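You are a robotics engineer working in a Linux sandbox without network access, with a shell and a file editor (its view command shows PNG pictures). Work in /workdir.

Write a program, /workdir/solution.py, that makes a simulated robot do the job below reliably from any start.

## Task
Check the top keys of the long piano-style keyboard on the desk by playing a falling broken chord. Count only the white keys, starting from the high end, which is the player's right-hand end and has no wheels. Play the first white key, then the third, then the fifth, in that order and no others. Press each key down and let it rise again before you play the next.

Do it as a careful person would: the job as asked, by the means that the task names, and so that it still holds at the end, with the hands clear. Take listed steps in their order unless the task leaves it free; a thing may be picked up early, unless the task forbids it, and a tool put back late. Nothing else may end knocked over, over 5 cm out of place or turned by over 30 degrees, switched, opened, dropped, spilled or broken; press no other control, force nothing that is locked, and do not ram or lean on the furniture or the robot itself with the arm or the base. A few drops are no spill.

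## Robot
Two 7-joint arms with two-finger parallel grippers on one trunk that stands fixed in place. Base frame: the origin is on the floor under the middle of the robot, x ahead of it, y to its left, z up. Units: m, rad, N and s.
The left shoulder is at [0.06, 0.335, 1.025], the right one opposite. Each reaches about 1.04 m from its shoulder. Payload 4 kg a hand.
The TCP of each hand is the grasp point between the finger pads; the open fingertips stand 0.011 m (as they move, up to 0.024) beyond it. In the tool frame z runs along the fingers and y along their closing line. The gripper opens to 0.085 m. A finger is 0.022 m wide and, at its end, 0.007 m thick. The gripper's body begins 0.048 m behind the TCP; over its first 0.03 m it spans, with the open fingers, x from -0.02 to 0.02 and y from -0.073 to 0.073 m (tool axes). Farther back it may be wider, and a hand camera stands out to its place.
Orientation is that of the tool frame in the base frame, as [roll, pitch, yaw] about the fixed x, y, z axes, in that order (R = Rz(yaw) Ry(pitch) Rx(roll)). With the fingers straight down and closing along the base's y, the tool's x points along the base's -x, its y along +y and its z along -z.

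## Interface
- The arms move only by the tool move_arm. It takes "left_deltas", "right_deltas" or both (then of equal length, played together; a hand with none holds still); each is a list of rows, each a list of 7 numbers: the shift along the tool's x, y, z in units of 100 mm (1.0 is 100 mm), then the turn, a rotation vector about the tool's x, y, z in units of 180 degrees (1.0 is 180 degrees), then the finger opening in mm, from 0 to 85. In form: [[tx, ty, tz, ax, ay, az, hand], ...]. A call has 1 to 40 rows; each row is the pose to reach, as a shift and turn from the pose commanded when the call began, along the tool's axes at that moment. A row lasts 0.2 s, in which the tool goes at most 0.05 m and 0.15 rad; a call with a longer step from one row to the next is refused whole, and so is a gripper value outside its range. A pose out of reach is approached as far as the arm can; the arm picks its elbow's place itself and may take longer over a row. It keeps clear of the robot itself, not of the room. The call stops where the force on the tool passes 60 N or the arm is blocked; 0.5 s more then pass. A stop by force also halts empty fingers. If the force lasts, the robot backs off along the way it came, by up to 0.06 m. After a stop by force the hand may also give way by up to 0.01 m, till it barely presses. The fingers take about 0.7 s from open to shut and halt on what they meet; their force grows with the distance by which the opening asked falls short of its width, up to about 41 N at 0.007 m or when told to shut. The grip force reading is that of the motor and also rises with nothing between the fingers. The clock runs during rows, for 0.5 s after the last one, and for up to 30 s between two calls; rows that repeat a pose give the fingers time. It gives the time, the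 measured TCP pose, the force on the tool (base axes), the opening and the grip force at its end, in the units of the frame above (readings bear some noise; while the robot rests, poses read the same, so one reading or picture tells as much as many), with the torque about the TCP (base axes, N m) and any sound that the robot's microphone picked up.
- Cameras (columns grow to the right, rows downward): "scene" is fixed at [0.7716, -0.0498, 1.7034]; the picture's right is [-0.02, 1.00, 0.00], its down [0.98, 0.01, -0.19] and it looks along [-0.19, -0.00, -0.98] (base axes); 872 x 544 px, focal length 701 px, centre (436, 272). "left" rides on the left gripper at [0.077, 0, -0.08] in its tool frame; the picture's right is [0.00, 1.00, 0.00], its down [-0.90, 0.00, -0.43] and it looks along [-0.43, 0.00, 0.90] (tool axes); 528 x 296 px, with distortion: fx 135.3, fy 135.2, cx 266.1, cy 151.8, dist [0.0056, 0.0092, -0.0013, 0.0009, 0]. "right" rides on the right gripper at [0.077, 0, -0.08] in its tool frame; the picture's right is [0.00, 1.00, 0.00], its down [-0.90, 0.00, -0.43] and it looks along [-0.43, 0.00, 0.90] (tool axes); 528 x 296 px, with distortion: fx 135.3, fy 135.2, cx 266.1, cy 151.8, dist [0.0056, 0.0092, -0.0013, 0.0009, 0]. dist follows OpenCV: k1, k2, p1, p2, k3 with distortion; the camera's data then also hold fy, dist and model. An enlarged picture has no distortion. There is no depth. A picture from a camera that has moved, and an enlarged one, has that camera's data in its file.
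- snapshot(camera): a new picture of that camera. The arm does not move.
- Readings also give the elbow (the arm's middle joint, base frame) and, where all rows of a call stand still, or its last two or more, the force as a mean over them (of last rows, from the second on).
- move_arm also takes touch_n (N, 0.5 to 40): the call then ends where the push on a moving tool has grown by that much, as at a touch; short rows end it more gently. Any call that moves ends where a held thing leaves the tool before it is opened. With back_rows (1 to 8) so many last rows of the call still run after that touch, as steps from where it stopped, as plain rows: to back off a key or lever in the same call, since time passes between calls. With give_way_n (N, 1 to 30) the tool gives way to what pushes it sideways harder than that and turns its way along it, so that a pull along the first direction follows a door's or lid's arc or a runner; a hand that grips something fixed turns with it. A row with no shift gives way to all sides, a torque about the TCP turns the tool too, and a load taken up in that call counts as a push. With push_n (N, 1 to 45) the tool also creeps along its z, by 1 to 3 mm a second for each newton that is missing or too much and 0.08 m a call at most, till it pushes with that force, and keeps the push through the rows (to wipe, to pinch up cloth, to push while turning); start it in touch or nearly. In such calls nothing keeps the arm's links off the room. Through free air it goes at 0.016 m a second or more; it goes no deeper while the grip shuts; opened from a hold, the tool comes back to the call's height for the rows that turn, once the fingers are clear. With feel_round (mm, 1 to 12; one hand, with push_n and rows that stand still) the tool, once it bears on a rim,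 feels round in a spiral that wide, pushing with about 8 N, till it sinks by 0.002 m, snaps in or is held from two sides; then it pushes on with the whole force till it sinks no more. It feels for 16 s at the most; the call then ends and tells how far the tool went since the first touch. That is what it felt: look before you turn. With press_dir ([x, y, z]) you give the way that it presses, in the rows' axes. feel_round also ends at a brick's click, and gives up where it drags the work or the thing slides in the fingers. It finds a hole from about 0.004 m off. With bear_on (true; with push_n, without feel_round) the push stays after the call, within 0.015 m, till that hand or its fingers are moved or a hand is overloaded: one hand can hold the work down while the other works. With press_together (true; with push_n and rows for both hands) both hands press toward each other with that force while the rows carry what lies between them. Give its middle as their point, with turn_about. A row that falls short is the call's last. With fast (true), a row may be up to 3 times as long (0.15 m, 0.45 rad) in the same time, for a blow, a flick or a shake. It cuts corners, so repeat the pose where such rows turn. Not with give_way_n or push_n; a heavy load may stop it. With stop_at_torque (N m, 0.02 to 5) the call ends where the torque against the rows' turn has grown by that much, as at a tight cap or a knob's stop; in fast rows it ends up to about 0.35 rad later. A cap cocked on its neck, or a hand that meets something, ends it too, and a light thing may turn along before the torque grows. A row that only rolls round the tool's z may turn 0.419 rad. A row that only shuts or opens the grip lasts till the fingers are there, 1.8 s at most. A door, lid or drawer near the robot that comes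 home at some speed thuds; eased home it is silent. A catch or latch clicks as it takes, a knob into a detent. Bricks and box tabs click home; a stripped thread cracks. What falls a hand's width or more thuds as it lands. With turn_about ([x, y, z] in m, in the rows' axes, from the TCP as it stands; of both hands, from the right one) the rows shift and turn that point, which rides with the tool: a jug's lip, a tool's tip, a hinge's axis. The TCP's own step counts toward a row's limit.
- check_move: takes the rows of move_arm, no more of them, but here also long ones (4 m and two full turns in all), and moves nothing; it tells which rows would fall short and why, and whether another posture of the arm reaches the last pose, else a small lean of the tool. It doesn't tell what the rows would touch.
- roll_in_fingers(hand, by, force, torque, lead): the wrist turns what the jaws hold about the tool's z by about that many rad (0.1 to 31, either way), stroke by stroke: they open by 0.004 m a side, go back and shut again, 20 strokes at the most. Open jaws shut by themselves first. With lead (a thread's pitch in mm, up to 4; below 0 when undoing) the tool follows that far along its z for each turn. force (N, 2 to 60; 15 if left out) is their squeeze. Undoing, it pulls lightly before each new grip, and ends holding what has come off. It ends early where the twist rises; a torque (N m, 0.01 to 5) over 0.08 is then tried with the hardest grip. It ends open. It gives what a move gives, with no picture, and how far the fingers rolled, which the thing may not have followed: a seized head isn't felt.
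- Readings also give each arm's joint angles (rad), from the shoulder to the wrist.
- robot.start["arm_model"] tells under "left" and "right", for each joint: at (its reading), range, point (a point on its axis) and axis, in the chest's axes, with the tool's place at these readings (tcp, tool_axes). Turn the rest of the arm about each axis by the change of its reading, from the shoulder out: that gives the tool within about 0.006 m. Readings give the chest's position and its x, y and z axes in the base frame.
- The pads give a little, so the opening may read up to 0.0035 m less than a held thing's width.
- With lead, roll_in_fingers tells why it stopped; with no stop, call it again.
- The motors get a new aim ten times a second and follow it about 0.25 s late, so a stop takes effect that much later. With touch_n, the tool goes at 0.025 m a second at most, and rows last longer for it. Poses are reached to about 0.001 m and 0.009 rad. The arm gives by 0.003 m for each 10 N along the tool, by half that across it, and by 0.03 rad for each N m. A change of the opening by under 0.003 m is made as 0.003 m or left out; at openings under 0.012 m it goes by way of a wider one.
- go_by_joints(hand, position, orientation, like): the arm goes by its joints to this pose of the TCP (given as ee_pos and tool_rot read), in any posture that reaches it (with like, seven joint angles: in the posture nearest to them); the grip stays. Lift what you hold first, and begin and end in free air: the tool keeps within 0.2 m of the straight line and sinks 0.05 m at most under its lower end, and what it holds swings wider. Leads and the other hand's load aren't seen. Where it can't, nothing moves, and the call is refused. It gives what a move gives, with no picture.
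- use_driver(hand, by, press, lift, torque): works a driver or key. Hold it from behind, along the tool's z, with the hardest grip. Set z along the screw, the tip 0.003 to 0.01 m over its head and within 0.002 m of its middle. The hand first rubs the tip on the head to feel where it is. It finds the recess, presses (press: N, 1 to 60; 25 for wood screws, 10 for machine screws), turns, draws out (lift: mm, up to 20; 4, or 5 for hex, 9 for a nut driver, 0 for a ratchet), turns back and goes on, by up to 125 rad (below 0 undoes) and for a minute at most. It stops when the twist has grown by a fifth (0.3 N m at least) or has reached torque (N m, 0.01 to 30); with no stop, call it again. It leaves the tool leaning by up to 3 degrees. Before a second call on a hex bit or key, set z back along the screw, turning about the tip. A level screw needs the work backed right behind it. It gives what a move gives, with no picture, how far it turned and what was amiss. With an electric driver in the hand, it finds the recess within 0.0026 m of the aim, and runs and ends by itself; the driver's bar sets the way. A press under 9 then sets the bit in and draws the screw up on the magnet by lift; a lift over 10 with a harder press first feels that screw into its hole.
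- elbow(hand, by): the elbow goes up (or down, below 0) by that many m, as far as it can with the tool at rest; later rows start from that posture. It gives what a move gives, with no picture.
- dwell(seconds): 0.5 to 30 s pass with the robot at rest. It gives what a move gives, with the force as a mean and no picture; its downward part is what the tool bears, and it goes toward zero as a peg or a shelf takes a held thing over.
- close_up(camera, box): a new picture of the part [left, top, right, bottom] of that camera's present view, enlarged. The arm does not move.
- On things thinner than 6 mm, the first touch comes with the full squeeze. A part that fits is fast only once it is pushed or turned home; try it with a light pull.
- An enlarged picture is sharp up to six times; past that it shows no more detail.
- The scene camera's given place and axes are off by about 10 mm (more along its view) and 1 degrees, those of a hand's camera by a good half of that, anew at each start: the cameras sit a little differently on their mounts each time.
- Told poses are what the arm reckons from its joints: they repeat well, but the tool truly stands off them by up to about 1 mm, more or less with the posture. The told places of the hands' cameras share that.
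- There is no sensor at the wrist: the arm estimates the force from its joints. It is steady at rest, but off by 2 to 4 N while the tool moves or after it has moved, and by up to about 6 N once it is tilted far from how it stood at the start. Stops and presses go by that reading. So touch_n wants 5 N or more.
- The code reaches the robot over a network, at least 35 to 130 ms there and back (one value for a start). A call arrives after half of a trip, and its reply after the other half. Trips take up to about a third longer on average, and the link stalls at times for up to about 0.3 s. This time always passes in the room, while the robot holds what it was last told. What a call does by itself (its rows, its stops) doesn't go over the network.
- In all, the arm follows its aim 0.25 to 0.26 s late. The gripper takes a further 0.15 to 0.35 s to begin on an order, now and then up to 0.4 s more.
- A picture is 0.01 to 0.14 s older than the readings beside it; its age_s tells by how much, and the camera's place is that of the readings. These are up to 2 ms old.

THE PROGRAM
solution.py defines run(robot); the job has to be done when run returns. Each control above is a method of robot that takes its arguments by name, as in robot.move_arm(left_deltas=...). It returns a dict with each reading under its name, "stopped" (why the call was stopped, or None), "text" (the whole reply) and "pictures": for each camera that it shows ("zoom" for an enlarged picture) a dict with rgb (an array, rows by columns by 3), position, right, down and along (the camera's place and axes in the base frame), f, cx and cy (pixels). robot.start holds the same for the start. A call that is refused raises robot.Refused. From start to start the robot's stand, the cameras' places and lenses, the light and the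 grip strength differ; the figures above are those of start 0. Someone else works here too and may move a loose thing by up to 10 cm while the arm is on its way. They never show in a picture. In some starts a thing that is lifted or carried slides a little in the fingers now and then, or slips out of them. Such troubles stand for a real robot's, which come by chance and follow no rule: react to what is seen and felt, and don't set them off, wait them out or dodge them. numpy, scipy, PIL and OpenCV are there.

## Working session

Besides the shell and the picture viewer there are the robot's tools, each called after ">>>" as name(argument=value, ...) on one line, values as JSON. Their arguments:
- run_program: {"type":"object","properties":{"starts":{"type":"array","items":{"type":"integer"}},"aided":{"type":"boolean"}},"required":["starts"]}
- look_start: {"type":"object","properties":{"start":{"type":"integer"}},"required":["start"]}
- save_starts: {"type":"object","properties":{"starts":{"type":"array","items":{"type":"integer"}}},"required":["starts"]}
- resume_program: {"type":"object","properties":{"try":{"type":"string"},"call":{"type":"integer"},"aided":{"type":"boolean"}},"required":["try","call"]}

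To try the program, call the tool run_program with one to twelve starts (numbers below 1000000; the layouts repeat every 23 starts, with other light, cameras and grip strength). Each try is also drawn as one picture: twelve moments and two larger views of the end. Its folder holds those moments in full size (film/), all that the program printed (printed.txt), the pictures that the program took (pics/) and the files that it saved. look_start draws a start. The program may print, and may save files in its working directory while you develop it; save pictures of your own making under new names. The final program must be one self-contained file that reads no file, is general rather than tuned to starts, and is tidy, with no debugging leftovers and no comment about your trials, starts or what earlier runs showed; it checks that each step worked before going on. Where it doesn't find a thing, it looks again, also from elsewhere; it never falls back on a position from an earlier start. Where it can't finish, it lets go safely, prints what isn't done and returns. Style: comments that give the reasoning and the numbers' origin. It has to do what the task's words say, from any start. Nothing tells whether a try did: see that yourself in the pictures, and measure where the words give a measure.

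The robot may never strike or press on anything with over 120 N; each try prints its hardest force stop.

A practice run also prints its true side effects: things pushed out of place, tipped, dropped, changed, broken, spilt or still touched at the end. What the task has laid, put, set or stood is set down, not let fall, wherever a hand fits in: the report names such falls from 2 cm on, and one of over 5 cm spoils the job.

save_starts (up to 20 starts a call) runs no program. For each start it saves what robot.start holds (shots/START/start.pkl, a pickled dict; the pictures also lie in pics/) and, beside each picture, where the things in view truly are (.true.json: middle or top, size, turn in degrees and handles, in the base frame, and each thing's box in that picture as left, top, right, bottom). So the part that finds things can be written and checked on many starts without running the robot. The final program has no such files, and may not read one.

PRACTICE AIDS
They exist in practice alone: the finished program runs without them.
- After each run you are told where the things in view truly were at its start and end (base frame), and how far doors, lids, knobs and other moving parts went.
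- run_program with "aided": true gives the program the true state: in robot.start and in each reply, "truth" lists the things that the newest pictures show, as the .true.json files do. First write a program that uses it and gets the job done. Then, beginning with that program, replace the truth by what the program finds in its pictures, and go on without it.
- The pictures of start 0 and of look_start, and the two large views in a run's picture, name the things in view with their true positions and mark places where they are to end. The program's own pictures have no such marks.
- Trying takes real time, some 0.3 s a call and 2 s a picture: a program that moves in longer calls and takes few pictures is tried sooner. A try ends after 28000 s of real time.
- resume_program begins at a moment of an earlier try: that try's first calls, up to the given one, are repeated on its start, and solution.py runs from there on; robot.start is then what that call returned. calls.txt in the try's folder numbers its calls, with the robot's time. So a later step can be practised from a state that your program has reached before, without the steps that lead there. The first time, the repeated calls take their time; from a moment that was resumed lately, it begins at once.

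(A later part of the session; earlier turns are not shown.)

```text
truly, at the start (base frame, m): C6 piano key middle [0.882, -0.095, 0.791], turned to -0.0 degrees (shut 0.0, open 3.0); A5 piano key middle [0.87, -0.049, 0.791], turned to -0.0 degrees (shut 0.0, open 3.0); F5 piano key middle [0.877, -0.002, 0.791], turned to -0.0 degrees (shut 0.0, open 3.0); Down typing key middle [0.681, 0.201, 0.775], slid to -0.0 (shut 0.0, open 0.004); Left typing key middle [0.681, 0.221, 0.775], slid to -0.0 (shut 0.0, open 0.004); Right typing key middle [0.68, 0.181, 0.775], slid to -0.0 (shut 0.0, open 0.004); RCtrl typing key middle [0.682, 0.241, 0.775], slid to -0.0 (shut 0.0, open 0.004); Menu typing key middle [0.682, 0.261, 0.775], slid to -0.0 (shut 0.0, open 0.004); AltGr typing key middle [0.683, 0.281, 0.775], slid to -0.0 (shut 0.0, open 0.004); Up typing key middle [0.701, 0.2, 0.776], slid to -0.0 (shut 0.0, open 0.004); RShift typing key middle [0.702, 0.228, 0.776], slid to -0.0 (shut 0.0, open 0.004); PgDn typing key middle [0.701, 0.18, 0.776], slid to -0.0 (shut 0.0, open 0.004); slash typing key middle [0.703, 0.255, 0.776], slid to -0.0 (shut 0.0, open 0.004); dot typing key middle [0.703, 0.275, 0.776], slid to -0.0 (shut 0.0, open 0.004); Enter typing key middle [0.722, 0.212, 0.777], slid to -0.0 (shut 0.0, open 0.004); comma typing key middle [0.704, 0.295, 0.776], slid to -0.0 (shut 0.0, open 0.004)
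truly, at the end (base frame, m): C6 piano key middle [0.882, -0.095, 0.791], turned to -0.0 degrees (shut 0.0, open 3.0); A5 piano key middle [0.87, -0.049, 0.791], turned to -0.0 degrees (shut 0.0, open 3.0); F5 piano key middle [0.877, -0.002, 0.791], turned to -0.0 degrees (shut 0.0, open 3.0); Space typing key middle [0.685, 0.353, 0.775], slid to -0.0 (shut 0.0, open 0.004); shortcut pad solo button middle [0.688, -0.208, 0.806], slid to -0.0 (shut 0.0, open 0.002); AltGr typing key middle [0.683, 0.281, 0.775], slid to -0.0 (shut 0.0, open 0.004); Menu typing key middle [0.682, 0.261, 0.775], slid to -0.0 (shut 0.0, open 0.004); RCtrl typing key middle [0.682, 0.241, 0.775], slid to -0.0 (shut 0.0, open 0.004); N typing key middle [0.705, 0.335, 0.776], slid to -0.0 (shut 0.0, open 0.004); M typing key middle [0.704, 0.315, 0.776], slid to -0.0 (shut 0.0, open 0.004); B typing key middle [0.705, 0.355, 0.776], slid to -0.0 (shut 0.0, open 0.004); comma typing key middle [0.704, 0.295, 0.776], slid to -0.0 (shut 0.0, open 0.004); Alt typing key middle [0.687, 0.428, 0.775], slid to -0.0 (shut 0.0, open 0.004); V typing key middle [0.706, 0.375, 0.776], slid to -0.0 (shut 0.0, open 0.004); dot typing key middle [0.703, 0.275, 0.776], slid to -0.0 (shut 0.0, open 0.004); Left typing key middle [0.681, 0.221, 0.775], slid to -0.0 (shut 0.0, open 0.004)
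truly, parts that move: C6 piano key turns from 0 (shut) to 3 (open) degrees: -0 at the start, -0 to 3.2 on the way, -0 at the end; A5 piano key turns from 0 (shut) to 3 (open) degrees: -0 at the start, -0 to 3.2 on the way, -0 at the end; F5 piano key turns from 0 (shut) to 3 (open) degrees: -0 at the start, -0 to 3.2 on the way, -0 at the end; Down typing key slides from 0 (shut) to 4 (open) mm: -0 at the start, -0 to -0 on the way, -0 at the end; Left typing key slides from 0 (shut) to 4 (open) mm: -0 at the start, -0 to -0 on the way, -0 at the end; Right typing key slides from 0 (shut) to 4 (open) mm: -0 at the start, -0 to -0 on the way, -0 at the end; RCtrl typing key slides from 0 (shut) to 4 (open) mm: -0 at the start, -0 to -0 on the way, -0 at the end; Menu typing key slides from 0 (shut) to 4 (open) mm: -0 at the start, -0 to -0 on the way, -0 at the end
Done: played white keys [1, 3, 5] from the high end, and each rose again.

start 1208: the program ran to its end; ended at 66 s after 34 calls; force stops 0; side effects: none; picture: runs/018_start1208/film.png
truly, at the start (base frame, m): C6 piano key middle [0.882, -0.145, 0.791], turned to -0.0 degrees (shut 0.0, open 3.0); A5 piano key middle [0.87, -0.099, 0.791], turned to -0.0 degrees (shut 0.0, open 3.0); F5 piano key middle [0.877, -0.052, 0.791], turned to -0.0 degrees (shut 0.0, open 3.0); Down typing key middle [0.681, 0.151, 0.775], slid to -0.0 (shut 0.0, open 0.004); Right typing key middle [0.68, 0.131, 0.775], slid to -0.0 (shut 0.0, open 0.004); Left typing key middle [0.681, 0.171, 0.775], slid to -0.0 (shut 0.0, open 0.004); RCtrl typing key middle [0.682, 0.191, 0.775], slid to -0.0 (shut 0.0, open 0.004); Menu typing key middle [0.682, 0.211, 0.775], slid to -0.0 (shut 0.0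, open 0.004); Up typing key middle [0.701, 0.15, 0.776], slid to -0.0 (shut 0.0, open 0.004); AltGr typing key middle [0.683, 0.231, 0.775], slid to -0.0 (shut 0.0, open 0.004); PgDn typing key middle [0.701, 0.13, 0.776], slid to -0.0 (shut 0.0, open 0.004); RShift typing key middle [0.702, 0.178, 0.776], slid to -0.0 (shut 0.0, open 0.004); slash typing key middle [0.703, 0.205, 0.776], slid to -0.0 (shut 0.0, open 0.004); dot typing key middle [0.703, 0.225, 0.776], slid to -0.0 (shut 0.0, open 0.004); Enter typing key middle [0.722, 0.162, 0.777], slid to -0.0 (shut 0.0, open 0.004); PgUp typing key middle [0.721, 0.13, 0.777], slid to -0.0 (shut 0.0, open 0.004)
truly, at the end (base frame, m): C6 piano key middle [0.882, -0.145, 0.791], turned to -0.0 degrees (shut 0.0, open 3.0); A5 piano key middle [0.87, -0.099, 0.791], turned to -0.0 degrees (shut 0.0, open 3.0); F5 piano key middle [0.877, -0.052, 0.791], turned to -0.0 degrees (shut 0.0, open 3.0); shortcut pad solo button middle [0.688, -0.258, 0.806], slid to -0.0 (shut 0.0, open 0.002); Space typing key middle [0.685, 0.303, 0.775], slid to -0.0 (shut 0.0, open 0.004); shortcut pad mono button middle [0.688, -0.258, 0.786], slid to -0.0 (shut 0.0, open 0.002); Alt typing key middle [0.687, 0.378, 0.775], slid to -0.0 (shut 0.0, open 0.004); shortcut pad mute button middle [0.708, -0.242, 0.806], slid to -0.0 (shut 0.0, open 0.002); Fn typing key middle [0.687, 0.403, 0.775], slid to -0.0 (shut 0.0, open 0.004); V typing key middle [0.706, 0.325, 0.776], slid to -0.0 (shut 0.0, open 0.004); C typing key middle [0.706, 0.345, 0.776], slid to -0.0 (shut 0.0, open 0.004); B typing key middle [0.705, 0.305, 0.776], slid to -0.0 (shut 0.0, open 0.004); AltGr typing key middle [0.683, 0.231, 0.775], slid to -0.0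 (shut 0.0, open 0.004); X typing key middle [0.707, 0.365, 0.776], slid to -0.0 (shut 0.0, open 0.004); Ctrl typing key middle [0.688, 0.428, 0.775], slid to -0.0 (shut 0.0, open 0.004); N typing key middle [0.705, 0.285, 0.776], slid to -0.0 (shut 0.0, open 0.004)
truly, parts that move: C6 piano key turns from 0 (shut) to 3 (open) degrees: -0 at the start, -0 to 3.2 on the way, -0 at the end; A5 piano key turns from 0 (shut) to 3 (open) degrees: -0 at the start, -0 to 3.2 on the way, -0 at the end; F5 piano key turns from 0 (shut) to 3 (open) degrees: -0 at the start, -0 to 3.2 on the way, -0 at the end; Down typing key slides from 0 (shut) to 4 (open) mm: -0 at the start, -0 to -0 on the way, -0 at the end; Right typing key slides from 0 (shut) to 4 (open) mm: -0 at the start, -0 to -0 on the way, -0 at the end; Left typing key slides from 0 (shut) to 4 (open) mm: -0 at the start, -0 to -0 on the way, -0 at the end; RCtrl typing key slides from 0 (shut) to 4 (open) mm: -0 at the start, -0 to -0 on the way, -0 at the end; Menu typing key slides from 0 (shut) to 4 (open) mm: -0 at the start, -0 to -0 on the way, -0 at the end
Done: played white keys [1, 3, 5] from the high end, and each rose again.

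start 7719: the program ran to its end; ended at 60 s after 34 calls; force stops 0; side effects: none; picture: runs/018_start7719/film.png
truly, at the start (base frame, m): C6 piano key middle [0.882, -0.095, 0.791], turned to -0.0 degrees (shut 0.0, open 3.0); A5 piano key middle [0.87, -0.049, 0.791], turned to -0.0 degrees (shut 0.0, open 3.0); F5 piano key middle [0.877, -0.002, 0.791], turned to -0.0 degrees (shut 0.0, open 3.0); shortcut pad solo button middle [0.688, -0.208, 0.806], slid to -0.0 (shut 0.0, open 0.002); Right typing key middle [0.68, 0.181, 0.775], slid to -0.0 (shut 0.0, open 0.004); Down typing key middle [0.681, 0.201, 0.775], slid to -0.0 (shut 0.0, open 0.004); shortcut pad mute button middle [0.708, -0.192, 0.806], slid to -0.0 (shut 0.0, open 0.002); shortcut pad mono button middle [0.688, -0.208, 0.786], slid to -0.0 (shut 0.0, open 0.002); Left typing key middle [0.681, 0.221, 0.775], slid to -0.0 (shut 0.0, open 0.004); RCtrl typing key middle [0.682, 0.241, 0.775], slid to -0.0 (shut 0.0, open 0.004); Menu typing key middle [0.682, 0.261, 0.775], slid to -0.0 (shut 0.0, open 0.004); PgDn typing key middle [0.701, 0.18, 0.776], slid to -0.0 (shut 0.0, open 0.004); Up typing key middle [0.701, 0.2, 0.776], slid to -0.0 (shut 0.0, open 0.004); shortcut pad new button middle [0.708, -0.192, 0.786], slid to -0.0 (shut 0.0, open 0.002); AltGr typing key middle [0.683, 0.281, 0.775], slid to -0.0 (shut 0.0, open 0.004); shortcut pad next button middle [0.688, -0.208, 0.766], slid to -0.0 (shut 0.0, open 0.002)
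truly, at the end (base frame, m): C6 piano key middle [0.882, -0.095, 0.791], turned to -0.0 degrees (shut 0.0, open 3.0); A5 piano key middle [0.87, -0.049, 0.791], turned to -0.0 degrees (shut 0.0, open 3.0); F5 piano key middle [0.877, -0.002, 0.791], turned to -0.0 degrees (shut 0.0, open 3.0); Space typing key middle [0.685, 0.353, 0.775], slid to -0.0 (shut 0.0, open 0.004); shortcut pad solo button middle [0.688, -0.208, 0.806], slid to -0.0 (shut 0.0, open 0.002); AltGr typing key middle [0.683, 0.281, 0.775], slid to -0.0 (shut 0.0, open 0.004); Menu typing key middle [0.682, 0.261, 0.775], slid to -0.0 (shut 0.0, open 0.004); N typing key middle [0.705, 0.335, 0.776], slid to -0.0 (shut 0.0, open 0.004); RCtrl typing key middle [0.682, 0.241, 0.775], slid to -0.0 (shut 0.0, open 0.004); M typing key middle [0.704, 0.315, 0.776], slid to -0.0 (shut 0.0, open 0.004); B typing key middle [0.705, 0.355, 0.776], slid to -0.0 (shut 0.0, open 0.004); Alt typing key middle [0.687, 0.428, 0.775], slid to -0.0 (shut 0.0, open 0.004); comma typing key middle [0.704, 0.295, 0.776], slid to -0.0 (shut 0.0, open 0.004); V typing key middle [0.706, 0.375, 0.776], slid to -0.0 (shut 0.0, open 0.004); dot typing key middle [0.703, 0.275, 0.776], slid to -0.0 (shut 0.0, open 0.004); shortcut pad mono button middle [0.688, -0.208, 0.786], slid to -0.0 (shut 0.0, open 0.002)
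truly, parts that move: C6 piano key turns from 0 (shut) to 3 (open) degrees: -0 at the start, -0 to 3.2 on the way, -0 at the end; A5 piano key turns from 0 (shut) to 3 (open) degrees: -0 at the start, -0 to 3.2 on the way, -0 at the end; F5 piano key turns from 0 (shut) to 3 (open) degrees: -0 at the start, -0 to 3.2 on the way, -0 at the end; shortcut pad solo button slides from 0 (shut) to 2 (open) mm: -0 at the start, -0 to -0 on the way, -0 at the end; Right typing key slides from 0 (shut) to 4 (open) mm: -0 at the start, -0 to -0 on the way, -0 at the end; Down typing key slides from 0 (shut) to 4 (open) mm: -0 at the start, -0 to -0 on the way, -0 at the end; shortcut pad mute button slides from 0 (shut) to 2 (open) mm: -0 at the start, -0 to -0 on the way, -0 at the end; shortcut pad mono button slides from 0 (shut) to 2 (open) mm: -0 at the start, -0 to -0 on the way, -0 at the end
Done: played white keys [1, 3, 5] from the high end, and each rose again.

start 20411: the program ran to its end; ended at 59 s after 34 calls; force stops 0; side effects: none; picture: runs/018_start20411/film.png
truly, at the start (base frame, m): C6 piano key middle [0.882, -0.045, 0.791], turned to -0.0 degrees (shut 0.0, open 3.0); A5 piano key middle [0.87, 0.001, 0.791], turned to -0.0 degrees (shut 0.0, open 3.0); F5 piano key middle [0.877, 0.048, 0.791], turned to -0.0 degrees (shut 0.0, open 3.0); Right typing key middle [0.68, 0.231, 0.775], slid to -0.0 (shut 0.0, open 0.004); Down typing key middle [0.681, 0.251, 0.775], slid to -0.0 (shut 0.0, open 0.004); computer mouse middle [0.67, 0.105, 0.766], turned -82.0 degrees; shortcut pad solo button middle [0.688, -0.158, 0.806], slid to -0.0 (shut 0.0, open 0.002); Left typing key middle [0.681, 0.271, 0.775], slid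 to -0.0 (shut 0.0, open 0.004); PgDn typing key middle [0.701, 0.231, 0.776], slid to -0.0 (shut 0.0, open 0.004); Up typing key middle [0.701, 0.251, 0.776], slid to -0.0 (shut 0.0, open 0.004); RCtrl typing key middle [0.682, 0.291, 0.775], slid to -0.0 (shut 0.0, open 0.004); PgUp typing key middle [0.721, 0.23, 0.777], slid to -0.0 (shut 0.0, open 0.004); shortcut pad mono button middle [0.688, -0.158, 0.786], slid to -0.0 (shut 0.0, open 0.002); RShift typing key middle [0.702, 0.278, 0.776], slid to -0.0 (shut 0.0, open 0.004); Menu typing key middle [0.682, 0.311, 0.775], slid to -0.0 (shut 0.0, open 0.004); shortcut pad mute button middle [0.708, -0.142, 0.806], slid to -0.0 (shut 0.0, open 0.002)
truly, at the end (base frame, m): C6 piano key middle [0.882, -0.045, 0.791], turned to -0.0 degrees (shut 0.0, open 3.0); A5 piano key middle [0.87, 0.001, 0.791], turned to -0.0 degrees (shut 0.0, open 3.0); F5 piano key middle [0.877, 0.048, 0.791], turned to -0.0 degrees (shut 0.0, open 3.0); AltGr typing key middle [0.683, 0.331, 0.775], slid to -0.0 (shut 0.0, open 0.004); Menu typing key middle [0.682, 0.311, 0.775], slid to -0.0 (shut 0.0, open 0.004); RCtrl typing key middle [0.682, 0.291, 0.775], slid to -0.0 (shut 0.0, open 0.004); Left typing key middle [0.681, 0.271, 0.775], slid to -0.0 (shut 0.0, open 0.004); Space typing key middle [0.685, 0.404, 0.775], slid to -0.0 (shut 0.0, open 0.004); Down typing key middle [0.681, 0.251, 0.775], slid to -0.0 (shut 0.0, open 0.004); dot typing key middle [0.703, 0.326, 0.776], slid to -0.0 (shut 0.0, open 0.004); comma typing key middle [0.704, 0.346, 0.776], slid to -0.0 (shut 0.0, open 0.004); slash typing key middle [0.703, 0.306, 0.776], slid to -0.0 (shut 0.0, open 0.004); M typing key middle [0.704, 0.366,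 0.776], slid to -0.0 (shut 0.0, open 0.004); Right typing key middle [0.68, 0.231, 0.775], slid to -0.0 (shut 0.0, open 0.004); RShift typing key middle [0.702, 0.278, 0.776], slid to -0.0 (shut 0.0, open 0.004); N typing key middle [0.705, 0.386, 0.776], slid to -0.0 (shut 0.0, open 0.004)
truly, parts that move: C6 piano key turns from 0 (shut) to 3 (open) degrees: -0 at the start, -0 to 3.2 on the way, -0 at the end; A5 piano key turns from 0 (shut) to 3 (open) degrees: -0 at the start, -0 to 3.2 on the way, -0 at the end; F5 piano key turns from 0 (shut) to 3 (open) degrees: -0 at the start, -0 to 3.2 on the way, -0 at the end; Right typing key slides from 0 (shut) to 4 (open) mm: -0 at the start, -0 to -0 on the way, -0 at the end; Down typing key slides from 0 (shut) to 4 (open) mm: -0 at the start, -0 to -0 on the way, -0 at the end; shortcut pad solo button slides from 0 (shut) to 2 (open) mm: -0 at the start, -0 to -0 on the way, -0 at the end; Left typing key slides from 0 (shut) to 4 (open) mm: -0 at the start, -0 to -0 on the way, -0 at the end; PgDn typing key slides from 0 (shut) to 4 (open) mm: -0 at the start, -0 to -0 on the way, -0 at the end
Done: played white keys [1, 3, 5] from the high end, and each rose again.

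start 64002: the program ran to its end; ended at 58 s after 34 calls; force stops 0; side effects: none; picture: runs/018_start64002/film.png
truly, at the start (base frame, m): C6 piano key middle [0.882, -0.045, 0.791], turned to -0.0 degrees (shut 0.0, open 3.0); A5 piano key middle [0.87, 0.001, 0.791], turned to -0.0 degrees (shut 0.0, open 3.0); F5 piano key middle [0.877, 0.048, 0.791], turned to -0.0 degrees (shut 0.0, open 3.0); shortcut pad solo button middle [0.688, -0.158, 0.806], slid to -0.0 (shut 0.0, open 0.002); shortcut pad mono button middle [0.688, -0.158, 0.786], slid to -0.0 (shut 0.0, open 0.002); shortcut pad mute button middle [0.708, -0.142, 0.806], slid to -0.0 (shut 0.0, open 0.002); Right typing key middle [0.68, 0.231, 0.775], slid to -0.0 (shut 0.0, open 0.004); Down typing key middle [0.681, 0.251, 0.775], slid to -0.0 (shut 0.0, open 0.004); shortcut pad next button middle [0.688, -0.158, 0.766], slid to -0.0 (shut 0.0, open 0.002); Left typing key middle [0.681, 0.271, 0.775], slid to -0.0 (shut 0.0, open 0.004); shortcut pad new button middle [0.708, -0.142, 0.786], slid to -0.0 (shut 0.0, open 0.002); RCtrl typing key middle [0.682, 0.291, 0.775], slid to -0.0 (shut 0.0, open 0.004); shortcut pad mark button middle [0.729, -0.126, 0.806], slid to -0.0 (shut 0.0, open 0.002); PgDn typing key middle [0.701, 0.23, 0.776], slid to -0.0 (shut 0.0, open 0.004); Up typing key middle [0.701, 0.25, 0.776], slid to -0.0 (shut 0.0, open 0.004); Menu typing key middle [0.682, 0.311, 0.775], slid to -0.0 (shut 0.0, open 0.004)
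truly, at the end (base frame, m): C6 piano key middle [0.882, -0.045, 0.791], turned to -0.0 degrees (shut 0.0, open 3.0); A5 piano key middle [0.87, 0.001, 0.791], turned to -0.0 degrees (shut 0.0, open 3.0); F5 piano key middle [0.877, 0.048, 0.791], turned to -0.0 degrees (shut 0.0, open 3.0); AltGr typing key middle [0.683, 0.331, 0.775], slid to -0.0 (shut 0.0, open 0.004); Menu typing key middle [0.682, 0.311, 0.775], slid to -0.0 (shut 0.0, open 0.004); RCtrl typing key middle [0.682, 0.291, 0.775], slid to -0.0 (shut 0.0, open 0.004); Left typing key middle [0.681, 0.271, 0.775], slid to -0.0 (shut 0.0, open 0.004); Space typing key middle [0.685, 0.403, 0.775], slid to -0.0 (shut 0.0, open 0.004); Down typing key middle [0.681, 0.251, 0.775], slid to -0.0 (shut 0.0, open 0.004); dot typing key middle [0.703, 0.325, 0.776], slid to -0.0 (shut 0.0, open 0.004); comma typing key middle [0.704, 0.345, 0.776], slid to -0.0 (shut 0.0, open 0.004); slash typing key middle [0.703, 0.305, 0.776], slid to -0.0 (shut 0.0, open 0.004); M typing key middle [0.704, 0.365, 0.776], slid to -0.0 (shut 0.0, open 0.004); Right typing key middle [0.68, 0.231, 0.775], slid to -0.0 (shut 0.0, open 0.004); RShift typing key middle [0.702, 0.278, 0.776], slid to -0.0 (shut 0.0, open 0.004); Up typing key middle [0.701, 0.25, 0.776], slid to -0.0 (shut 0.0, open 0.004)
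truly, parts that move: C6 piano key turns from 0 (shut) to 3 (open) degrees: -0 at the start, -0 to 3.2 on the way, -0 at the end; A5 piano key turns from 0 (shut) to 3 (open) degrees: -0 at the start, -0 to 3.2 on the way, -0 at the end; F5 piano key turns from 0 (shut) to 3 (open) degrees: -0 at the start, -0 to 3.2 on the way, -0 at the end; shortcut pad solo button slides from 0 (shut) to 2 (open) mm: -0 at the start, -0 to -0 on the way, -0 at the end; shortcut pad mono button slides from 0 (shut) to 2 (open) mm: -0 at the start, -0 to -0 on the way, -0 at the end; shortcut pad mute button slides from 0 (shut) to 2 (open) mm: -0 at the start, -0 to -0 on the way, -0 at the end; Right typing key slides from 0 (shut) to 4 (open) mm: -0 at the start, -0 to -0 on the way, -0 at the end; Down typing key slides from 0 (shut) to 4 (open) mm: -0 at the start, -0 to -0 on the way, -0 at the end
Done: played white keys [1, 3, 5] from the high end, and each rose again.

start 130977: the program ran to its end; ended at 60 s after 34 calls; force stops 0; side effects: none; picture: runs/018_start130977/film.png
truly, at the start (base frame, m): C6 piano key middle [0.882, -0.145, 0.791], turned to -0.0 degrees (shut 0.0, open 3.0); A5 piano key middle [0.87, -0.099, 0.791], turned to -0.0 degrees (shut 0.0, open 3.0); F5 piano key middle [0.877, -0.052, 0.791], turned to -0.0 degrees (shut 0.0, open 3.0); shortcut pad solo button middle [0.688, -0.258, 0.806], slid to -0.0 (shut 0.0, open 0.002); shortcut pad mono button middle [0.688, -0.258, 0.786], slid to -0.0 (shut 0.0, open 0.002); shortcut pad mute button middle [0.708, -0.242, 0.806], slid to -0.0 (shut 0.0, open 0.002); shortcut pad new button middle [0.708, -0.242, 0.786], slid to -0.0 (shut 0.0, open 0.002); shortcut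 pad next button middle [0.688, -0.258, 0.766], slid to -0.0 (shut 0.0, open 0.002); shortcut pad mark button middle [0.729, -0.226, 0.806], slid to -0.0 (shut 0.0, open 0.002); shortcut pad back button middle [0.708, -0.242, 0.766], slid to -0.0 (shut 0.0, open 0.002); shortcut pad middle [0.735, -0.255, 0.789], turned -142.0 degrees; shortcut pad bounce button middle [0.729, -0.226, 0.786], slid to -0.0 (shut 0.0, open 0.002); shortcut pad click button middle [0.749, -0.21, 0.806], slid to -0.0 (shut 0.0, open 0.002); shortcut pad zoom button middle [0.729, -0.226, 0.766], slid to -0.0 (shut 0.0, open 0.002); shortcut pad arm button middle [0.749, -0.21, 0.786], slid to -0.0 (shut 0.0, open 0.002); shortcut pad dim button middle [0.749, -0.21, 0.766], slid to -0.0 (shut 0.0, open 0.002)
truly, at the end (base frame, m): C6 piano key middle [0.882, -0.145, 0.791], turned to -0.0 degrees (shut 0.0, open 3.0); A5 piano key middle [0.87, -0.099, 0.791], turned to -0.0 degrees (shut 0.0, open 3.0); F5 piano key middle [0.877, -0.052, 0.791], turned to -0.0 degrees (shut 0.0, open 3.0); shortcut pad solo button middle [0.688, -0.258, 0.806], slid to -0.0 (shut 0.0, open 0.002); Space typing key middle [0.685, 0.303, 0.775], slid to -0.0 (shut 0.0, open 0.004); Alt typing key middle [0.687, 0.378, 0.775], slid to -0.0 (shut 0.0, open 0.004); shortcut pad mono button middle [0.688, -0.258, 0.786], slid to -0.0 (shut 0.0, open 0.002); shortcut pad mute button middle [0.708, -0.242, 0.806], slid to -0.0 (shut 0.0, open 0.002); Fn typing key middle [0.687, 0.403, 0.775], slid to -0.0 (shut 0.0, open 0.004); V typing key middle [0.706, 0.325, 0.776], slid to -0.0 (shut 0.0, open 0.004); C typing key middle [0.706, 0.345, 0.776], slid to -0.0 (shut 0.0, open 0.004); B typing key middle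 [0.705, 0.305, 0.776], slid to -0.0 (shut 0.0, open 0.004); X typing key middle [0.707, 0.365, 0.776], slid to -0.0 (shut 0.0, open 0.004); Ctrl typing key middle [0.688, 0.428, 0.775], slid to -0.0 (shut 0.0, open 0.004); AltGr typing key middle [0.683, 0.231, 0.775], slid to -0.0 (shut 0.0, open 0.004); N typing key middle [0.705, 0.285, 0.776], slid to -0.0 (shut 0.0, open 0.004)
truly, parts that move: C6 piano key turns from 0 (shut) to 3 (open) degrees: -0 at the start, -0 to 3.2 on the way, -0 at the end; A5 piano key turns from 0 (shut) to 3 (open) degrees: -0 at the start, -0 to 3.2 on the way, -0 at the end; F5 piano key turns from 0 (shut) to 3 (open) degrees: -0 at the start, -0 to 3.2 on the way, -0 at the end; shortcut pad solo button slides from 0 (shut) to 2 (open) mm: -0 at the start, -0 to -0 on the way, -0 at the end; shortcut pad mono button slides from 0 (shut) to 2 (open) mm: -0 at the start, -0 to -0 on the way, -0 at the end; shortcut pad mute button slides from 0 (shut) to 2 (open) mm: -0 at the start, -0 to -0 on the way, -0 at the end; shortcut pad new button slides from 0 (shut) to 2 (open) mm: -0 at the start, -0 to -0 on the way, -0 at the end; shortcut pad next button slides from 0 (shut) to 2 (open) mm: -0 at the start, -0 to -0 on the way, -0 at the end
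Done: played white keys [1, 3, 5] from the high end, and each rose again.

start 388215: the program ran to its end; ended at 65 s after 34 calls; force stops 0; side effects: none; picture: runs/018_start388215/film.png
truly, at the start (base frame, m): C6 piano key middle [0.882, -0.095, 0.791], turned to -0.0 degrees (shut 0.0, open 3.0); A5 piano key middle [0.87, -0.049, 0.791], turned to -0.0 degrees (shut 0.0, open 3.0); F5 piano key middle [0.877, -0.002, 0.791], turned to -0.0 degrees (shut 0.0, open 3.0); shortcut pad solo button middle [0.688, -0.208, 0.806], slid to -0.0 (shut 0.0, open 0.002); Right typing key middle [0.68, 0.181, 0.775], slid to -0.0 (shut 0.0, open 0.004); Down typing key middle [0.681, 0.201, 0.775], slid to -0.0 (shut 0.0, open 0.004); Left typing key middle [0.681, 0.221, 0.775], slid to -0.0 (shut 0.0, open 0.004); shortcut pad mono button middle [0.688, -0.208, 0.786], slid to -0.0 (shut 0.0, open 0.002); shortcut pad mute button middle [0.708, -0.192, 0.806], slid to -0.0 (shut 0.0, open 0.002); PgDn typing key middle [0.701, 0.18, 0.776], slid to -0.0 (shut 0.0, open 0.004); RCtrl typing key middle [0.682, 0.241, 0.775], slid to -0.0 (shut 0.0, open 0.004); Up typing key middle [0.701, 0.2, 0.776], slid to -0.0 (shut 0.0, open 0.004); Menu typing key middle [0.682, 0.261, 0.775], slid to -0.0 (shut 0.0, open 0.004); RShift typing key middle [0.702, 0.228, 0.776], slid to -0.0 (shut 0.0, open 0.004); computer mouse middle [0.67, 0.055, 0.766], turned -82.0 degrees; shortcut pad next button middle [0.688, -0.208, 0.766], slid to -0.0 (shut 0.0, open 0.002)
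truly, at the end (base frame, m): C6 piano key middle [0.882, -0.095, 0.791], turned to -0.0 degrees (shut 0.0, open 3.0); A5 piano key middle [0.87, -0.049, 0.791], turned to -0.0 degrees (shut 0.0, open 3.0); F5 piano key middle [0.877, -0.002, 0.791], turned to -0.0 degrees (shut 0.0, open 3.0); Space typing key middle [0.685, 0.353, 0.775], slid to -0.0 (shut 0.0, open 0.004); shortcut pad solo button middle [0.688, -0.208, 0.806], slid to -0.0 (shut 0.0, open 0.002); AltGr typing key middle [0.683, 0.281, 0.775], slid to -0.0 (shut 0.0, open 0.004); Menu typing key middle [0.682, 0.261, 0.775], slid to -0.0 (shut 0.0, open 0.004); RCtrl typing key middle [0.682, 0.241, 0.775], slid to -0.0 (shut 0.0, open 0.004); N typing key middle [0.705, 0.335, 0.776], slid to -0.0 (shut 0.0, open 0.004); M typing key middle [0.704, 0.315, 0.776], slid to -0.0 (shut 0.0, open 0.004); B typing key middle [0.705, 0.355, 0.776], slid to -0.0 (shut 0.0, open 0.004); Alt typing key middle [0.687, 0.428, 0.775], slid to -0.0 (shut 0.0, open 0.004); comma typing key middle [0.704, 0.295, 0.776], slid to -0.0 (shut 0.0, open 0.004); V typing key middle [0.706, 0.375, 0.776], slid to -0.0 (shut 0.0, open 0.004); dot typing key middle [0.703, 0.275, 0.776], slid to -0.0 (shut 0.0, open 0.004); shortcut pad mono button middle [0.688, -0.208, 0.786], slid to -0.0 (shut 0.0, open 0.002)
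truly, parts that move: C6 piano key turns from 0 (shut) to 3 (open) degrees: -0 at the start, -0 to 3.2 on the way, -0 at the end; A5 piano key turns from 0 (shut) to 3 (open) degrees: -0 at the start, -0 to 3.2 on the way, -0 at the end; F5 piano key turns from 0 (shut) to 3 (open) degrees: -0 at the start, -0 to 3.2 on the way, -0 at the end; shortcut pad solo button slides from 0 (shut) to 2 (open) mm: -0 at the start, -0 to -0 on the way, -0 at the end; Right typing key slides from 0 (shut) to 4 (open) mm: -0 at the start, -0 to -0 on the way, -0 at the end; Down typing key slides from 0 (shut) to 4 (open) mm: -0 at the start, -0 to -0 on the way, -0 at the end; Left typing key slides from 0 (shut) to 4 (open) mm: -0 at the start, -0 to -0 on the way, -0 at the end; shortcut pad mono button slides from 0 (shut) to 2 (open) mm: -0 at the start, -0 to -0 on the way, -0 at the end
Done: played white keys [1, 3, 5] from the high end, and each rose again.

start 702346: the program ran to its end; ended at 60 s after 34 calls; force stops 0; side effects: none; picture: runs/018_start702346/film.png
truly, at the start (base frame, m): C6 piano key middle [0.882, -0.095, 0.791], turned to -0.0 degrees (shut 0.0, open 3.0); A5 piano key middle [0.87, -0.049, 0.791], turned to -0.0 degrees (shut 0.0, open 3.0); F5 piano key middle [0.877, -0.002, 0.791], turned to -0.0 degrees (shut 0.0, open 3.0); shortcut pad solo button middle [0.688, -0.208, 0.806], slid to -0.0 (shut 0.0, open 0.002); shortcut pad mute button middle [0.708, -0.192, 0.806], slid to -0.0 (shut 0.0, open 0.002); shortcut pad mark button middle [0.729, -0.176, 0.806], slid to -0.0 (shut 0.0, open 0.002); shortcut pad middle [0.735, -0.205, 0.789], turned -142.0 degrees; Right typing key middle [0.68, 0.181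, 0.775], slid to -0.0 (shut 0.0, open 0.004); Down typing key middle [0.681, 0.201, 0.775], slid to -0.0 (shut 0.0, open 0.004); Left typing key middle [0.681, 0.221, 0.775], slid to -0.0 (shut 0.0, open 0.004); RCtrl typing key middle [0.682, 0.241, 0.775], slid to -0.0 (shut 0.0, open 0.004); Menu typing key middle [0.682, 0.261, 0.775], slid to -0.0 (shut 0.0, open 0.004); PgDn typing key middle [0.701, 0.18, 0.776], slid to -0.0 (shut 0.0, open 0.004); Up typing key middle [0.701, 0.2, 0.776], slid to -0.0 (shut 0.0, open 0.004); AltGr typing key middle [0.683, 0.281, 0.775], slid to -0.0 (shut 0.0, open 0.004); RShift typing key middle [0.702, 0.228, 0.776], slid to -0.0 (shut 0.0, open 0.004)
truly, at the end (base frame, m): C6 piano key middle [0.882, -0.095, 0.791], turned to -0.0 degrees (shut 0.0, open 3.0); A5 piano key middle [0.87, -0.049, 0.791], turned to -0.0 degrees (shut 0.0, open 3.0); F5 piano key middle [0.877, -0.002, 0.791], turned to -0.0 degrees (shut 0.0, open 3.0); Space typing key middle [0.685, 0.353, 0.775], slid to -0.0 (shut 0.0, open 0.004); AltGr typing key middle [0.683, 0.281, 0.775], slid to -0.0 (shut 0.0, open 0.004); shortcut pad solo button middle [0.688, -0.208, 0.806], slid to -0.0 (shut 0.0, open 0.002); Menu typing key middle [0.682, 0.261, 0.775], slid to -0.0 (shut 0.0, open 0.004); RCtrl typing key middle [0.682, 0.241, 0.775], slid to -0.0 (shut 0.0, open 0.004); N typing key middle [0.705, 0.335, 0.776], slid to -0.0 (shut 0.0, open 0.004); M typing key middle [0.704, 0.315, 0.776], slid to -0.0 (shut 0.0, open 0.004); B typing key middle [0.705, 0.355, 0.776], slid to -0.0 (shut 0.0, open 0.004); comma typing key middle [0.704, 0.295, 0.776], slid to -0.0 (shut 0.0, open 0.004); Alt typing key middle [0.687, 0.428, 0.775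], slid to -0.0 (shut 0.0, open 0.004); V typing key middle [0.706, 0.375, 0.776], slid to -0.0 (shut 0.0, open 0.004); dot typing key middle [0.703, 0.275, 0.776], slid to -0.0 (shut 0.0, open 0.004); Left typing key middle [0.681, 0.221, 0.775], slid to -0.0 (shut 0.0, open 0.004)
truly, parts that move: C6 piano key turns from 0 (shut) to 3 (open) degrees: -0 at the start, -0 to 3.2 on the way, -0 at the end; A5 piano key turns from 0 (shut) to 3 (open) degrees: -0 at the start, -0 to 3.2 on the way, -0 at the end; F5 piano key turns from 0 (shut) to 3 (open) degrees: -0 at the start, -0 to 3.2 on the way, -0 at the end; shortcut pad solo button slides from 0 (shut) to 2 (open) mm: -0 at the start, -0 to -0 on the way, -0 at the end; shortcut pad mute button slides from 0 (shut) to 2 (open) mm: -0 at the start, -0 to -0 on the way, -0 at the end; shortcut pad mark button slides from 0 (shut) to 2 (open) mm: -0 at the start, -0 to -0 on the way, -0 at the end; Right typing key slides from 0 (shut) to 4 (open) mm: -0 at the start, -0 to -0 on the way, -0 at the end; Down typing key slides from 0 (shut) to 4 (open) mm: -0 at the start, -0 to -0 on the way, -0 at the end
Done: played white keys [1, 3, 5] from the high end, and each rose again.

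start 999001: the program ran to its end; ended at 61 s after 34 calls; force stops 0; side effects: none; picture: runs/018_start999001/film.png
truly, at the start (base frame, m): C6 piano key middle [0.882, -0.095, 0.791], turned to -0.0 degrees (shut 0.0, open 3.0); A5 piano key middle [0.87, -0.049, 0.791], turned to -0.0 degrees (shut 0.0, open 3.0); F5 piano key middle [0.877, -0.002, 0.791], turned to -0.0 degrees (shut 0.0, open 3.0); shortcut pad solo button middle [0.688, -0.208, 0.806], slid to -0.0 (shut 0.0, open 0.002); shortcut pad mute button middle [0.708, -0.192, 0.806], slid to -0.0 (shut 0.0, open 0.002); shortcut pad mono button middle [0.688, -0.208, 0.786], slid to -0.0 (shut 0.0, open 0.002); Left typing key middle [0.681, 0.221, 0.775], slid to -0.0 (shut 0.0, open 0.004); Down typing key middle [0.681, 0.201, 0.775], slid to -0.0 (shut 0.0, open 0.004); RCtrl typing key middle [0.682, 0.241, 0.775], slid to -0.0 (shut 0.0, open 0.004); Right typing key middle [0.68, 0.181, 0.775], slid to -0.0 (shut 0.0, open 0.004); Menu typing key middle [0.682, 0.261, 0.775], slid to -0.0 (shut 0.0, open 0.004); AltGr typing key middle [0.683, 0.281, 0.775], slid to -0.0 (shut 0.0, open 0.004); Up typing key middle [0.701, 0.2, 0.776], slid to -0.0 (shut 0.0, open 0.004); RShift typing key middle [0.702, 0.228, 0.776], slid to -0.0 (shut 0.0, open 0.004); shortcut pad new button middle [0.708, -0.192, 0.786], slid to -0.0 (shut 0.0, open 0.002); PgDn typing key middle [0.701, 0.18, 0.776], slid to -0.0 (shut 0.0, open 0.004)
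truly, at the end (base frame, m): C6 piano key middle [0.882, -0.095, 0.791], turned to -0.0 degrees (shut 0.0, open 3.0); A5 piano key middle [0.87, -0.049, 0.791], turned to -0.0 degrees (shut 0.0, open 3.0); F5 piano key middle [0.877, -0.002, 0.791], turned to -0.0 degrees (shut 0.0, open 3.0); Space typing key middle [0.685, 0.353, 0.775], slid to -0.0 (shut 0.0, open 0.004); shortcut pad solo button middle [0.688, -0.208, 0.806], slid to -0.0 (shut 0.0, open 0.002); AltGr typing key middle [0.683, 0.281, 0.775], slid to -0.0 (shut 0.0, open 0.004); Menu typing key middle [0.682, 0.261, 0.775], slid to -0.0 (shut 0.0, open 0.004); RCtrl typing key middle [0.682, 0.241, 0.775], slid to -0.0 (shut 0.0, open 0.004); N typing key middle [0.705, 0.335, 0.776], slid to -0.0 (shut 0.0, open 0.004); M typing key middle [0.704, 0.315, 0.776], slid to -0.0 (shut 0.0, open 0.004); B typing key middle [0.705, 0.355, 0.776], slid to -0.0 (shut 0.0, open 0.004); comma typing key middle [0.704, 0.295, 0.776], slid to -0.0 (shut 0.0, open 0.004); Alt typing key middle [0.687, 0.428, 0.775], slid to -0.0 (shut 0.0, open 0.004); V typing key middle [0.706, 0.375, 0.776], slid to -0.0 (shut 0.0, open 0.004); dot typing key middle [0.703, 0.275, 0.776], slid to -0.0 (shut 0.0, open 0.004); Left typing key middle [0.681, 0.221, 0.775], slid to -0.0 (shut 0.0, open 0.004)
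truly, parts that move: C6 piano key turns from 0 (shut) to 3 (open) degrees: -0 at the start, -0 to 3.2 on the way, -0 at the end; A5 piano key turns from 0 (shut) to 3 (open) degrees: -0 at the start, -0 to 3.2 on the way, -0 at the end; F5 piano key turns from 0 (shut) to 3 (open) degrees: -0 at the start, -0 to 3.2 on the way, -0 at the end; shortcut pad solo button slides from 0 (shut) to 2 (open) mm: -0 at the start, -0 to -0 on the way, -0 at the end; shortcut pad mute button slides from 0 (shut) to 2 (open) mm: -0 at the start, -0 to -0 on the way, -0 at the end; shortcut pad mono button slides from 0 (shut) to 2 (open) mm: -0 at the start, -0 to -0 on the way, -0 at the end; Left typing key slides from 0 (shut) to 4 (open) mm: -0 at the start, -0 to -0 on the way, -0 at the end; Down typing key slides from 0 (shut) to 4 (open) mm: -0 at the start, -0 to -0 on the way, -0 at the end
Done: played white keys [1, 3, 5] from the high end, and each rose again.
```

```bash
cd /workdir && python3 - <<'EOF'
import cv2, glob, numpy as np
ims = []
for d in sorted(glob.glob('runs/018_start*')):
    im = cv2.resize(cv2.imread(sorted(glob.glob(d + '/pics/*zoom.png'))[-1]), (396, 222))
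    cv2.putText(im, d.split('start')[1], (300, 20), 0, 0.6, (0, 255, 255), 2); ims.append(im)
cv2.imwrite('/tmp/last_views.png', np.vstack([np.hstack(ims[i:i + 4]) for i in range(0, 12, 4)]))
EOF
cmp solution.py runs/018_start31/solution.py && echo same; grep -c "Backing off" runs/018_start*/printed.txt | tr '\n' ' '
```

```text
same
runs/018_start1208/printed.txt:0 runs/018_start130977/printed.txt:0 runs/018_start20411/printed.txt:0 runs/018_start247/printed.txt:0 runs/018_start31/printed.txt:0 runs/018_start32/printed.txt:0 runs/018_start33/printed.txt:0 runs/018_start388215/printed.txt:0 runs/018_start64002/printed.txt:0 runs/018_start702346/printed.txt:0 runs/018_start7719/printed.txt:0 runs/018_start999001/printed.txt:0 
```

View /tmp/last_views.png

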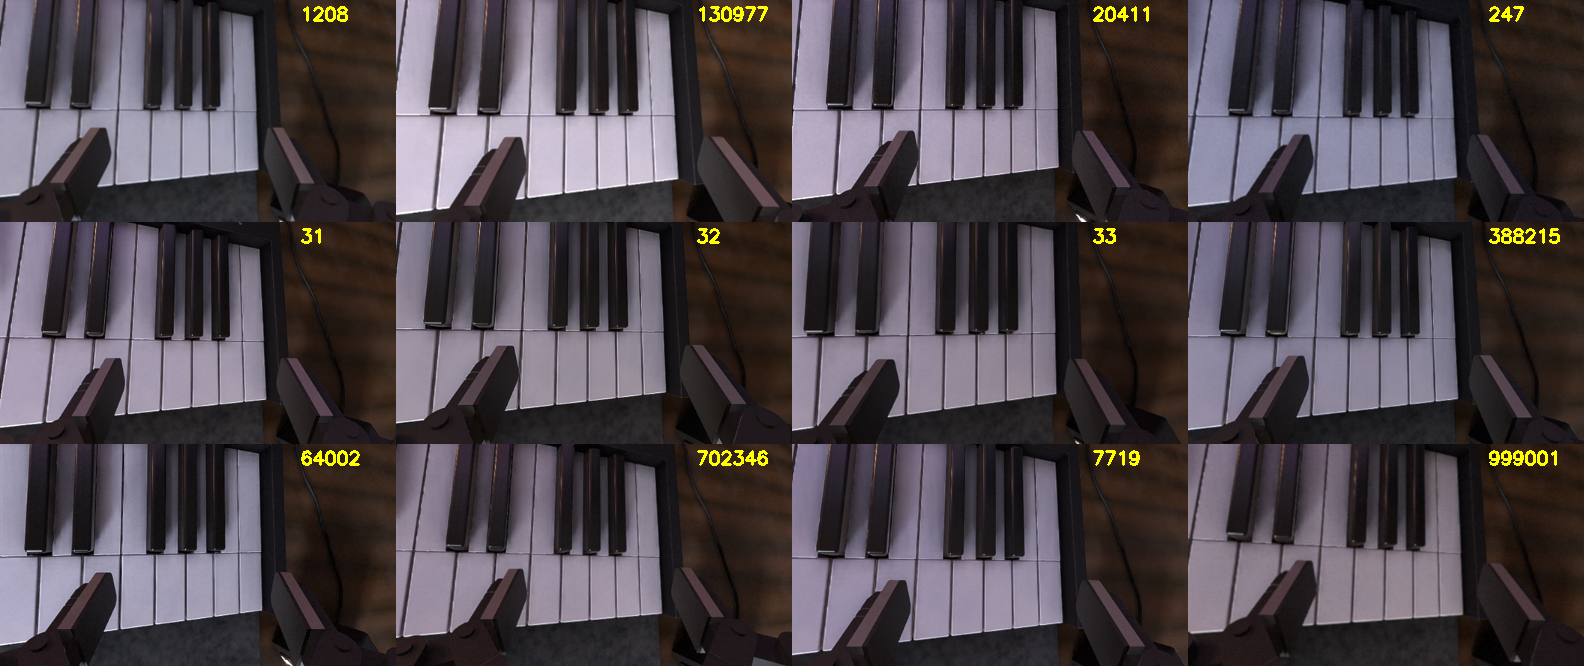

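View /workdir/runs/018_start1208/film.png

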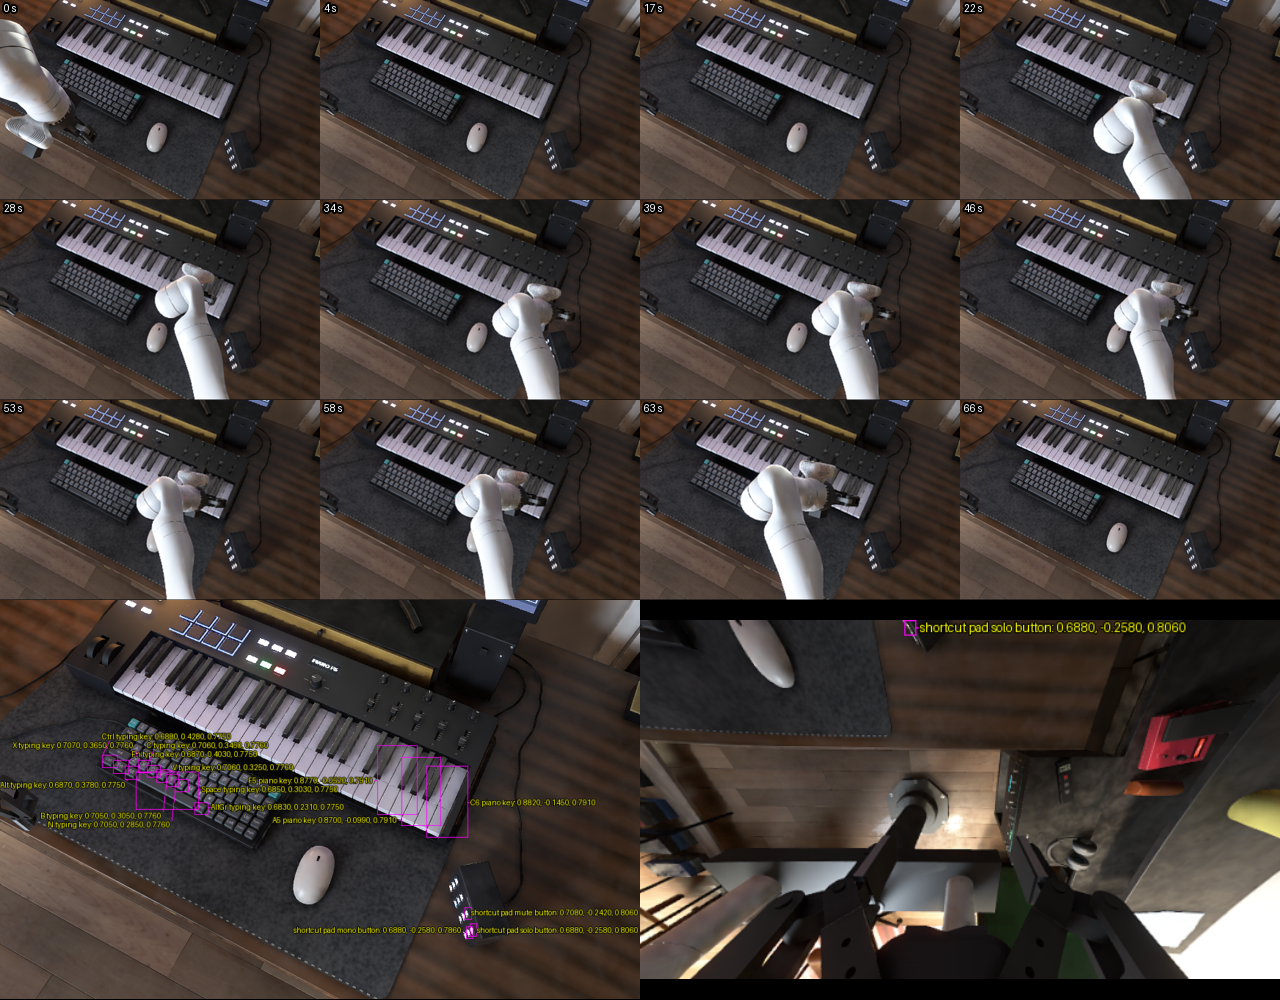

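>>> save_starts(starts=[1200,1201,1202,1203,1204,1205,1206,1207,1209,1210,1211,1212,1213,1214,1215,1216,1217,1218,1219,1220])

```text
shots/1200: start.pkl, pics/000_scene.true.json, pics/000_right.true.json, pics/000_left.true.json
shots/1201: start.pkl, pics/000_scene.true.json, pics/000_right.true.json, pics/000_left.true.json
shots/1202: start.pkl, pics/000_scene.true.json, pics/000_right.true.json, pics/000_left.true.json
shots/1203: start.pkl, pics/000_scene.true.json, pics/000_right.true.json, pics/000_left.true.json
shots/1204: start.pkl, pics/000_scene.true.json, pics/000_right.true.json, pics/000_left.true.json
shots/1205: start.pkl, pics/000_scene.true.json, pics/000_right.true.json, pics/000_left.true.json
shots/1206: start.pkl, pics/000_scene.true.json, pics/000_right.true.json, pics/000_left.true.json
shots/1207: start.pkl, pics/000_scene.true.json, pics/000_right.true.json, pics/000_left.true.json
shots/1209: start.pkl, pics/000_scene.true.json, pics/000_right.true.json, pics/000_left.true.json
shots/1210: start.pkl, pics/000_scene.true.json, pics/000_right.true.json, pics/000_left.true.json
shots/1211: start.pkl, pics/000_scene.true.json, pics/000_right.true.json, pics/000_left.true.json
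shots/1212: start.pkl, pics/000_scene.true.json, pics/000_right.true.json, pics/000_left.true.json
shots/1213: start.pkl, pics/000_scene.true.json, pics/000_right.true.json, pics/000_left.true.json
shots/1214: start.pkl, pics/000_scene.true.json, pics/000_right.true.json, pics/000_left.true.json
shots/1215: start.pkl, pics/000_scene.true.json, pics/000_right.true.json, pics/000_left.true.json
shots/1216: start.pkl, pics/000_scene.true.json, pics/000_right.true.json, pics/000_left.true.json
shots/1217: start.pkl, pics/000_scene.true.json, pics/000_right.true.json, pics/000_left.true.json
shots/1218: start.pkl, pics/000_scene.true.json, pics/000_right.true.json, pics/000_left.true.json
shots/1219: start.pkl, pics/000_scene.true.json, pics/000_right.true.json, pics/000_left.true.json
shots/1220: start.pkl, pics/000_scene.true.json, pics/000_right.true.json, pics/000_left.true.json
```

>>> save_starts(starts=[40100,51733,66021,78114,83009,91555,123456,204871,277310,315002,398111,450450,512348,577901,634000,701117,768245,833333,901276,987654])

```text
shots/40100: start.pkl, pics/000_scene.true.json, pics/000_right.true.json, pics/000_left.true.json
shots/51733: start.pkl, pics/000_scene.true.json, pics/000_right.true.json, pics/000_left.true.json
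shots/66021: start.pkl, pics/000_scene.true.json, pics/000_right.true.json, pics/000_left.true.json
shots/78114: start.pkl, pics/000_scene.true.json, pics/000_right.true.json, pics/000_left.true.json
shots/83009: start.pkl, pics/000_scene.true.json, pics/000_right.true.json, pics/000_left.true.json
shots/91555: start.pkl, pics/000_scene.true.json, pics/000_right.true.json, pics/000_left.true.json
shots/123456: start.pkl, pics/000_scene.true.json, pics/000_right.true.json, pics/000_left.true.json
shots/204871: start.pkl, pics/000_scene.true.json, pics/000_right.true.json, pics/000_left.true.json
shots/277310: start.pkl, pics/000_scene.true.json, pics/000_right.true.json, pics/000_left.true.json
shots/315002: start.pkl, pics/000_scene.true.json, pics/000_right.true.json, pics/000_left.true.json
shots/398111: start.pkl, pics/000_scene.true.json, pics/000_right.true.json, pics/000_left.true.json
shots/450450: start.pkl, pics/000_scene.true.json, pics/000_right.true.json, pics/000_left.true.json
shots/512348: start.pkl, pics/000_scene.true.json, pics/000_right.true.json, pics/000_left.true.json
shots/577901: start.pkl, pics/000_scene.true.json, pics/000_right.true.json, pics/000_left.true.json
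shots/634000: start.pkl, pics/000_scene.true.json, pics/000_right.true.json, pics/000_left.true.json
shots/701117: start.pkl, pics/000_scene.true.json, pics/000_right.true.json, pics/000_left.true.json
shots/768245: start.pkl, pics/000_scene.true.json, pics/000_right.true.json, pics/000_left.true.json
shots/833333: start.pkl, pics/000_scene.true.json, pics/000_right.true.json, pics/000_left.true.json
shots/901276: start.pkl, pics/000_scene.true.json, pics/000_right.true.json, pics/000_left.true.json
shots/987654: start.pkl, pics/000_scene.true.json, pics/000_right.true.json, pics/000_left.true.json
```

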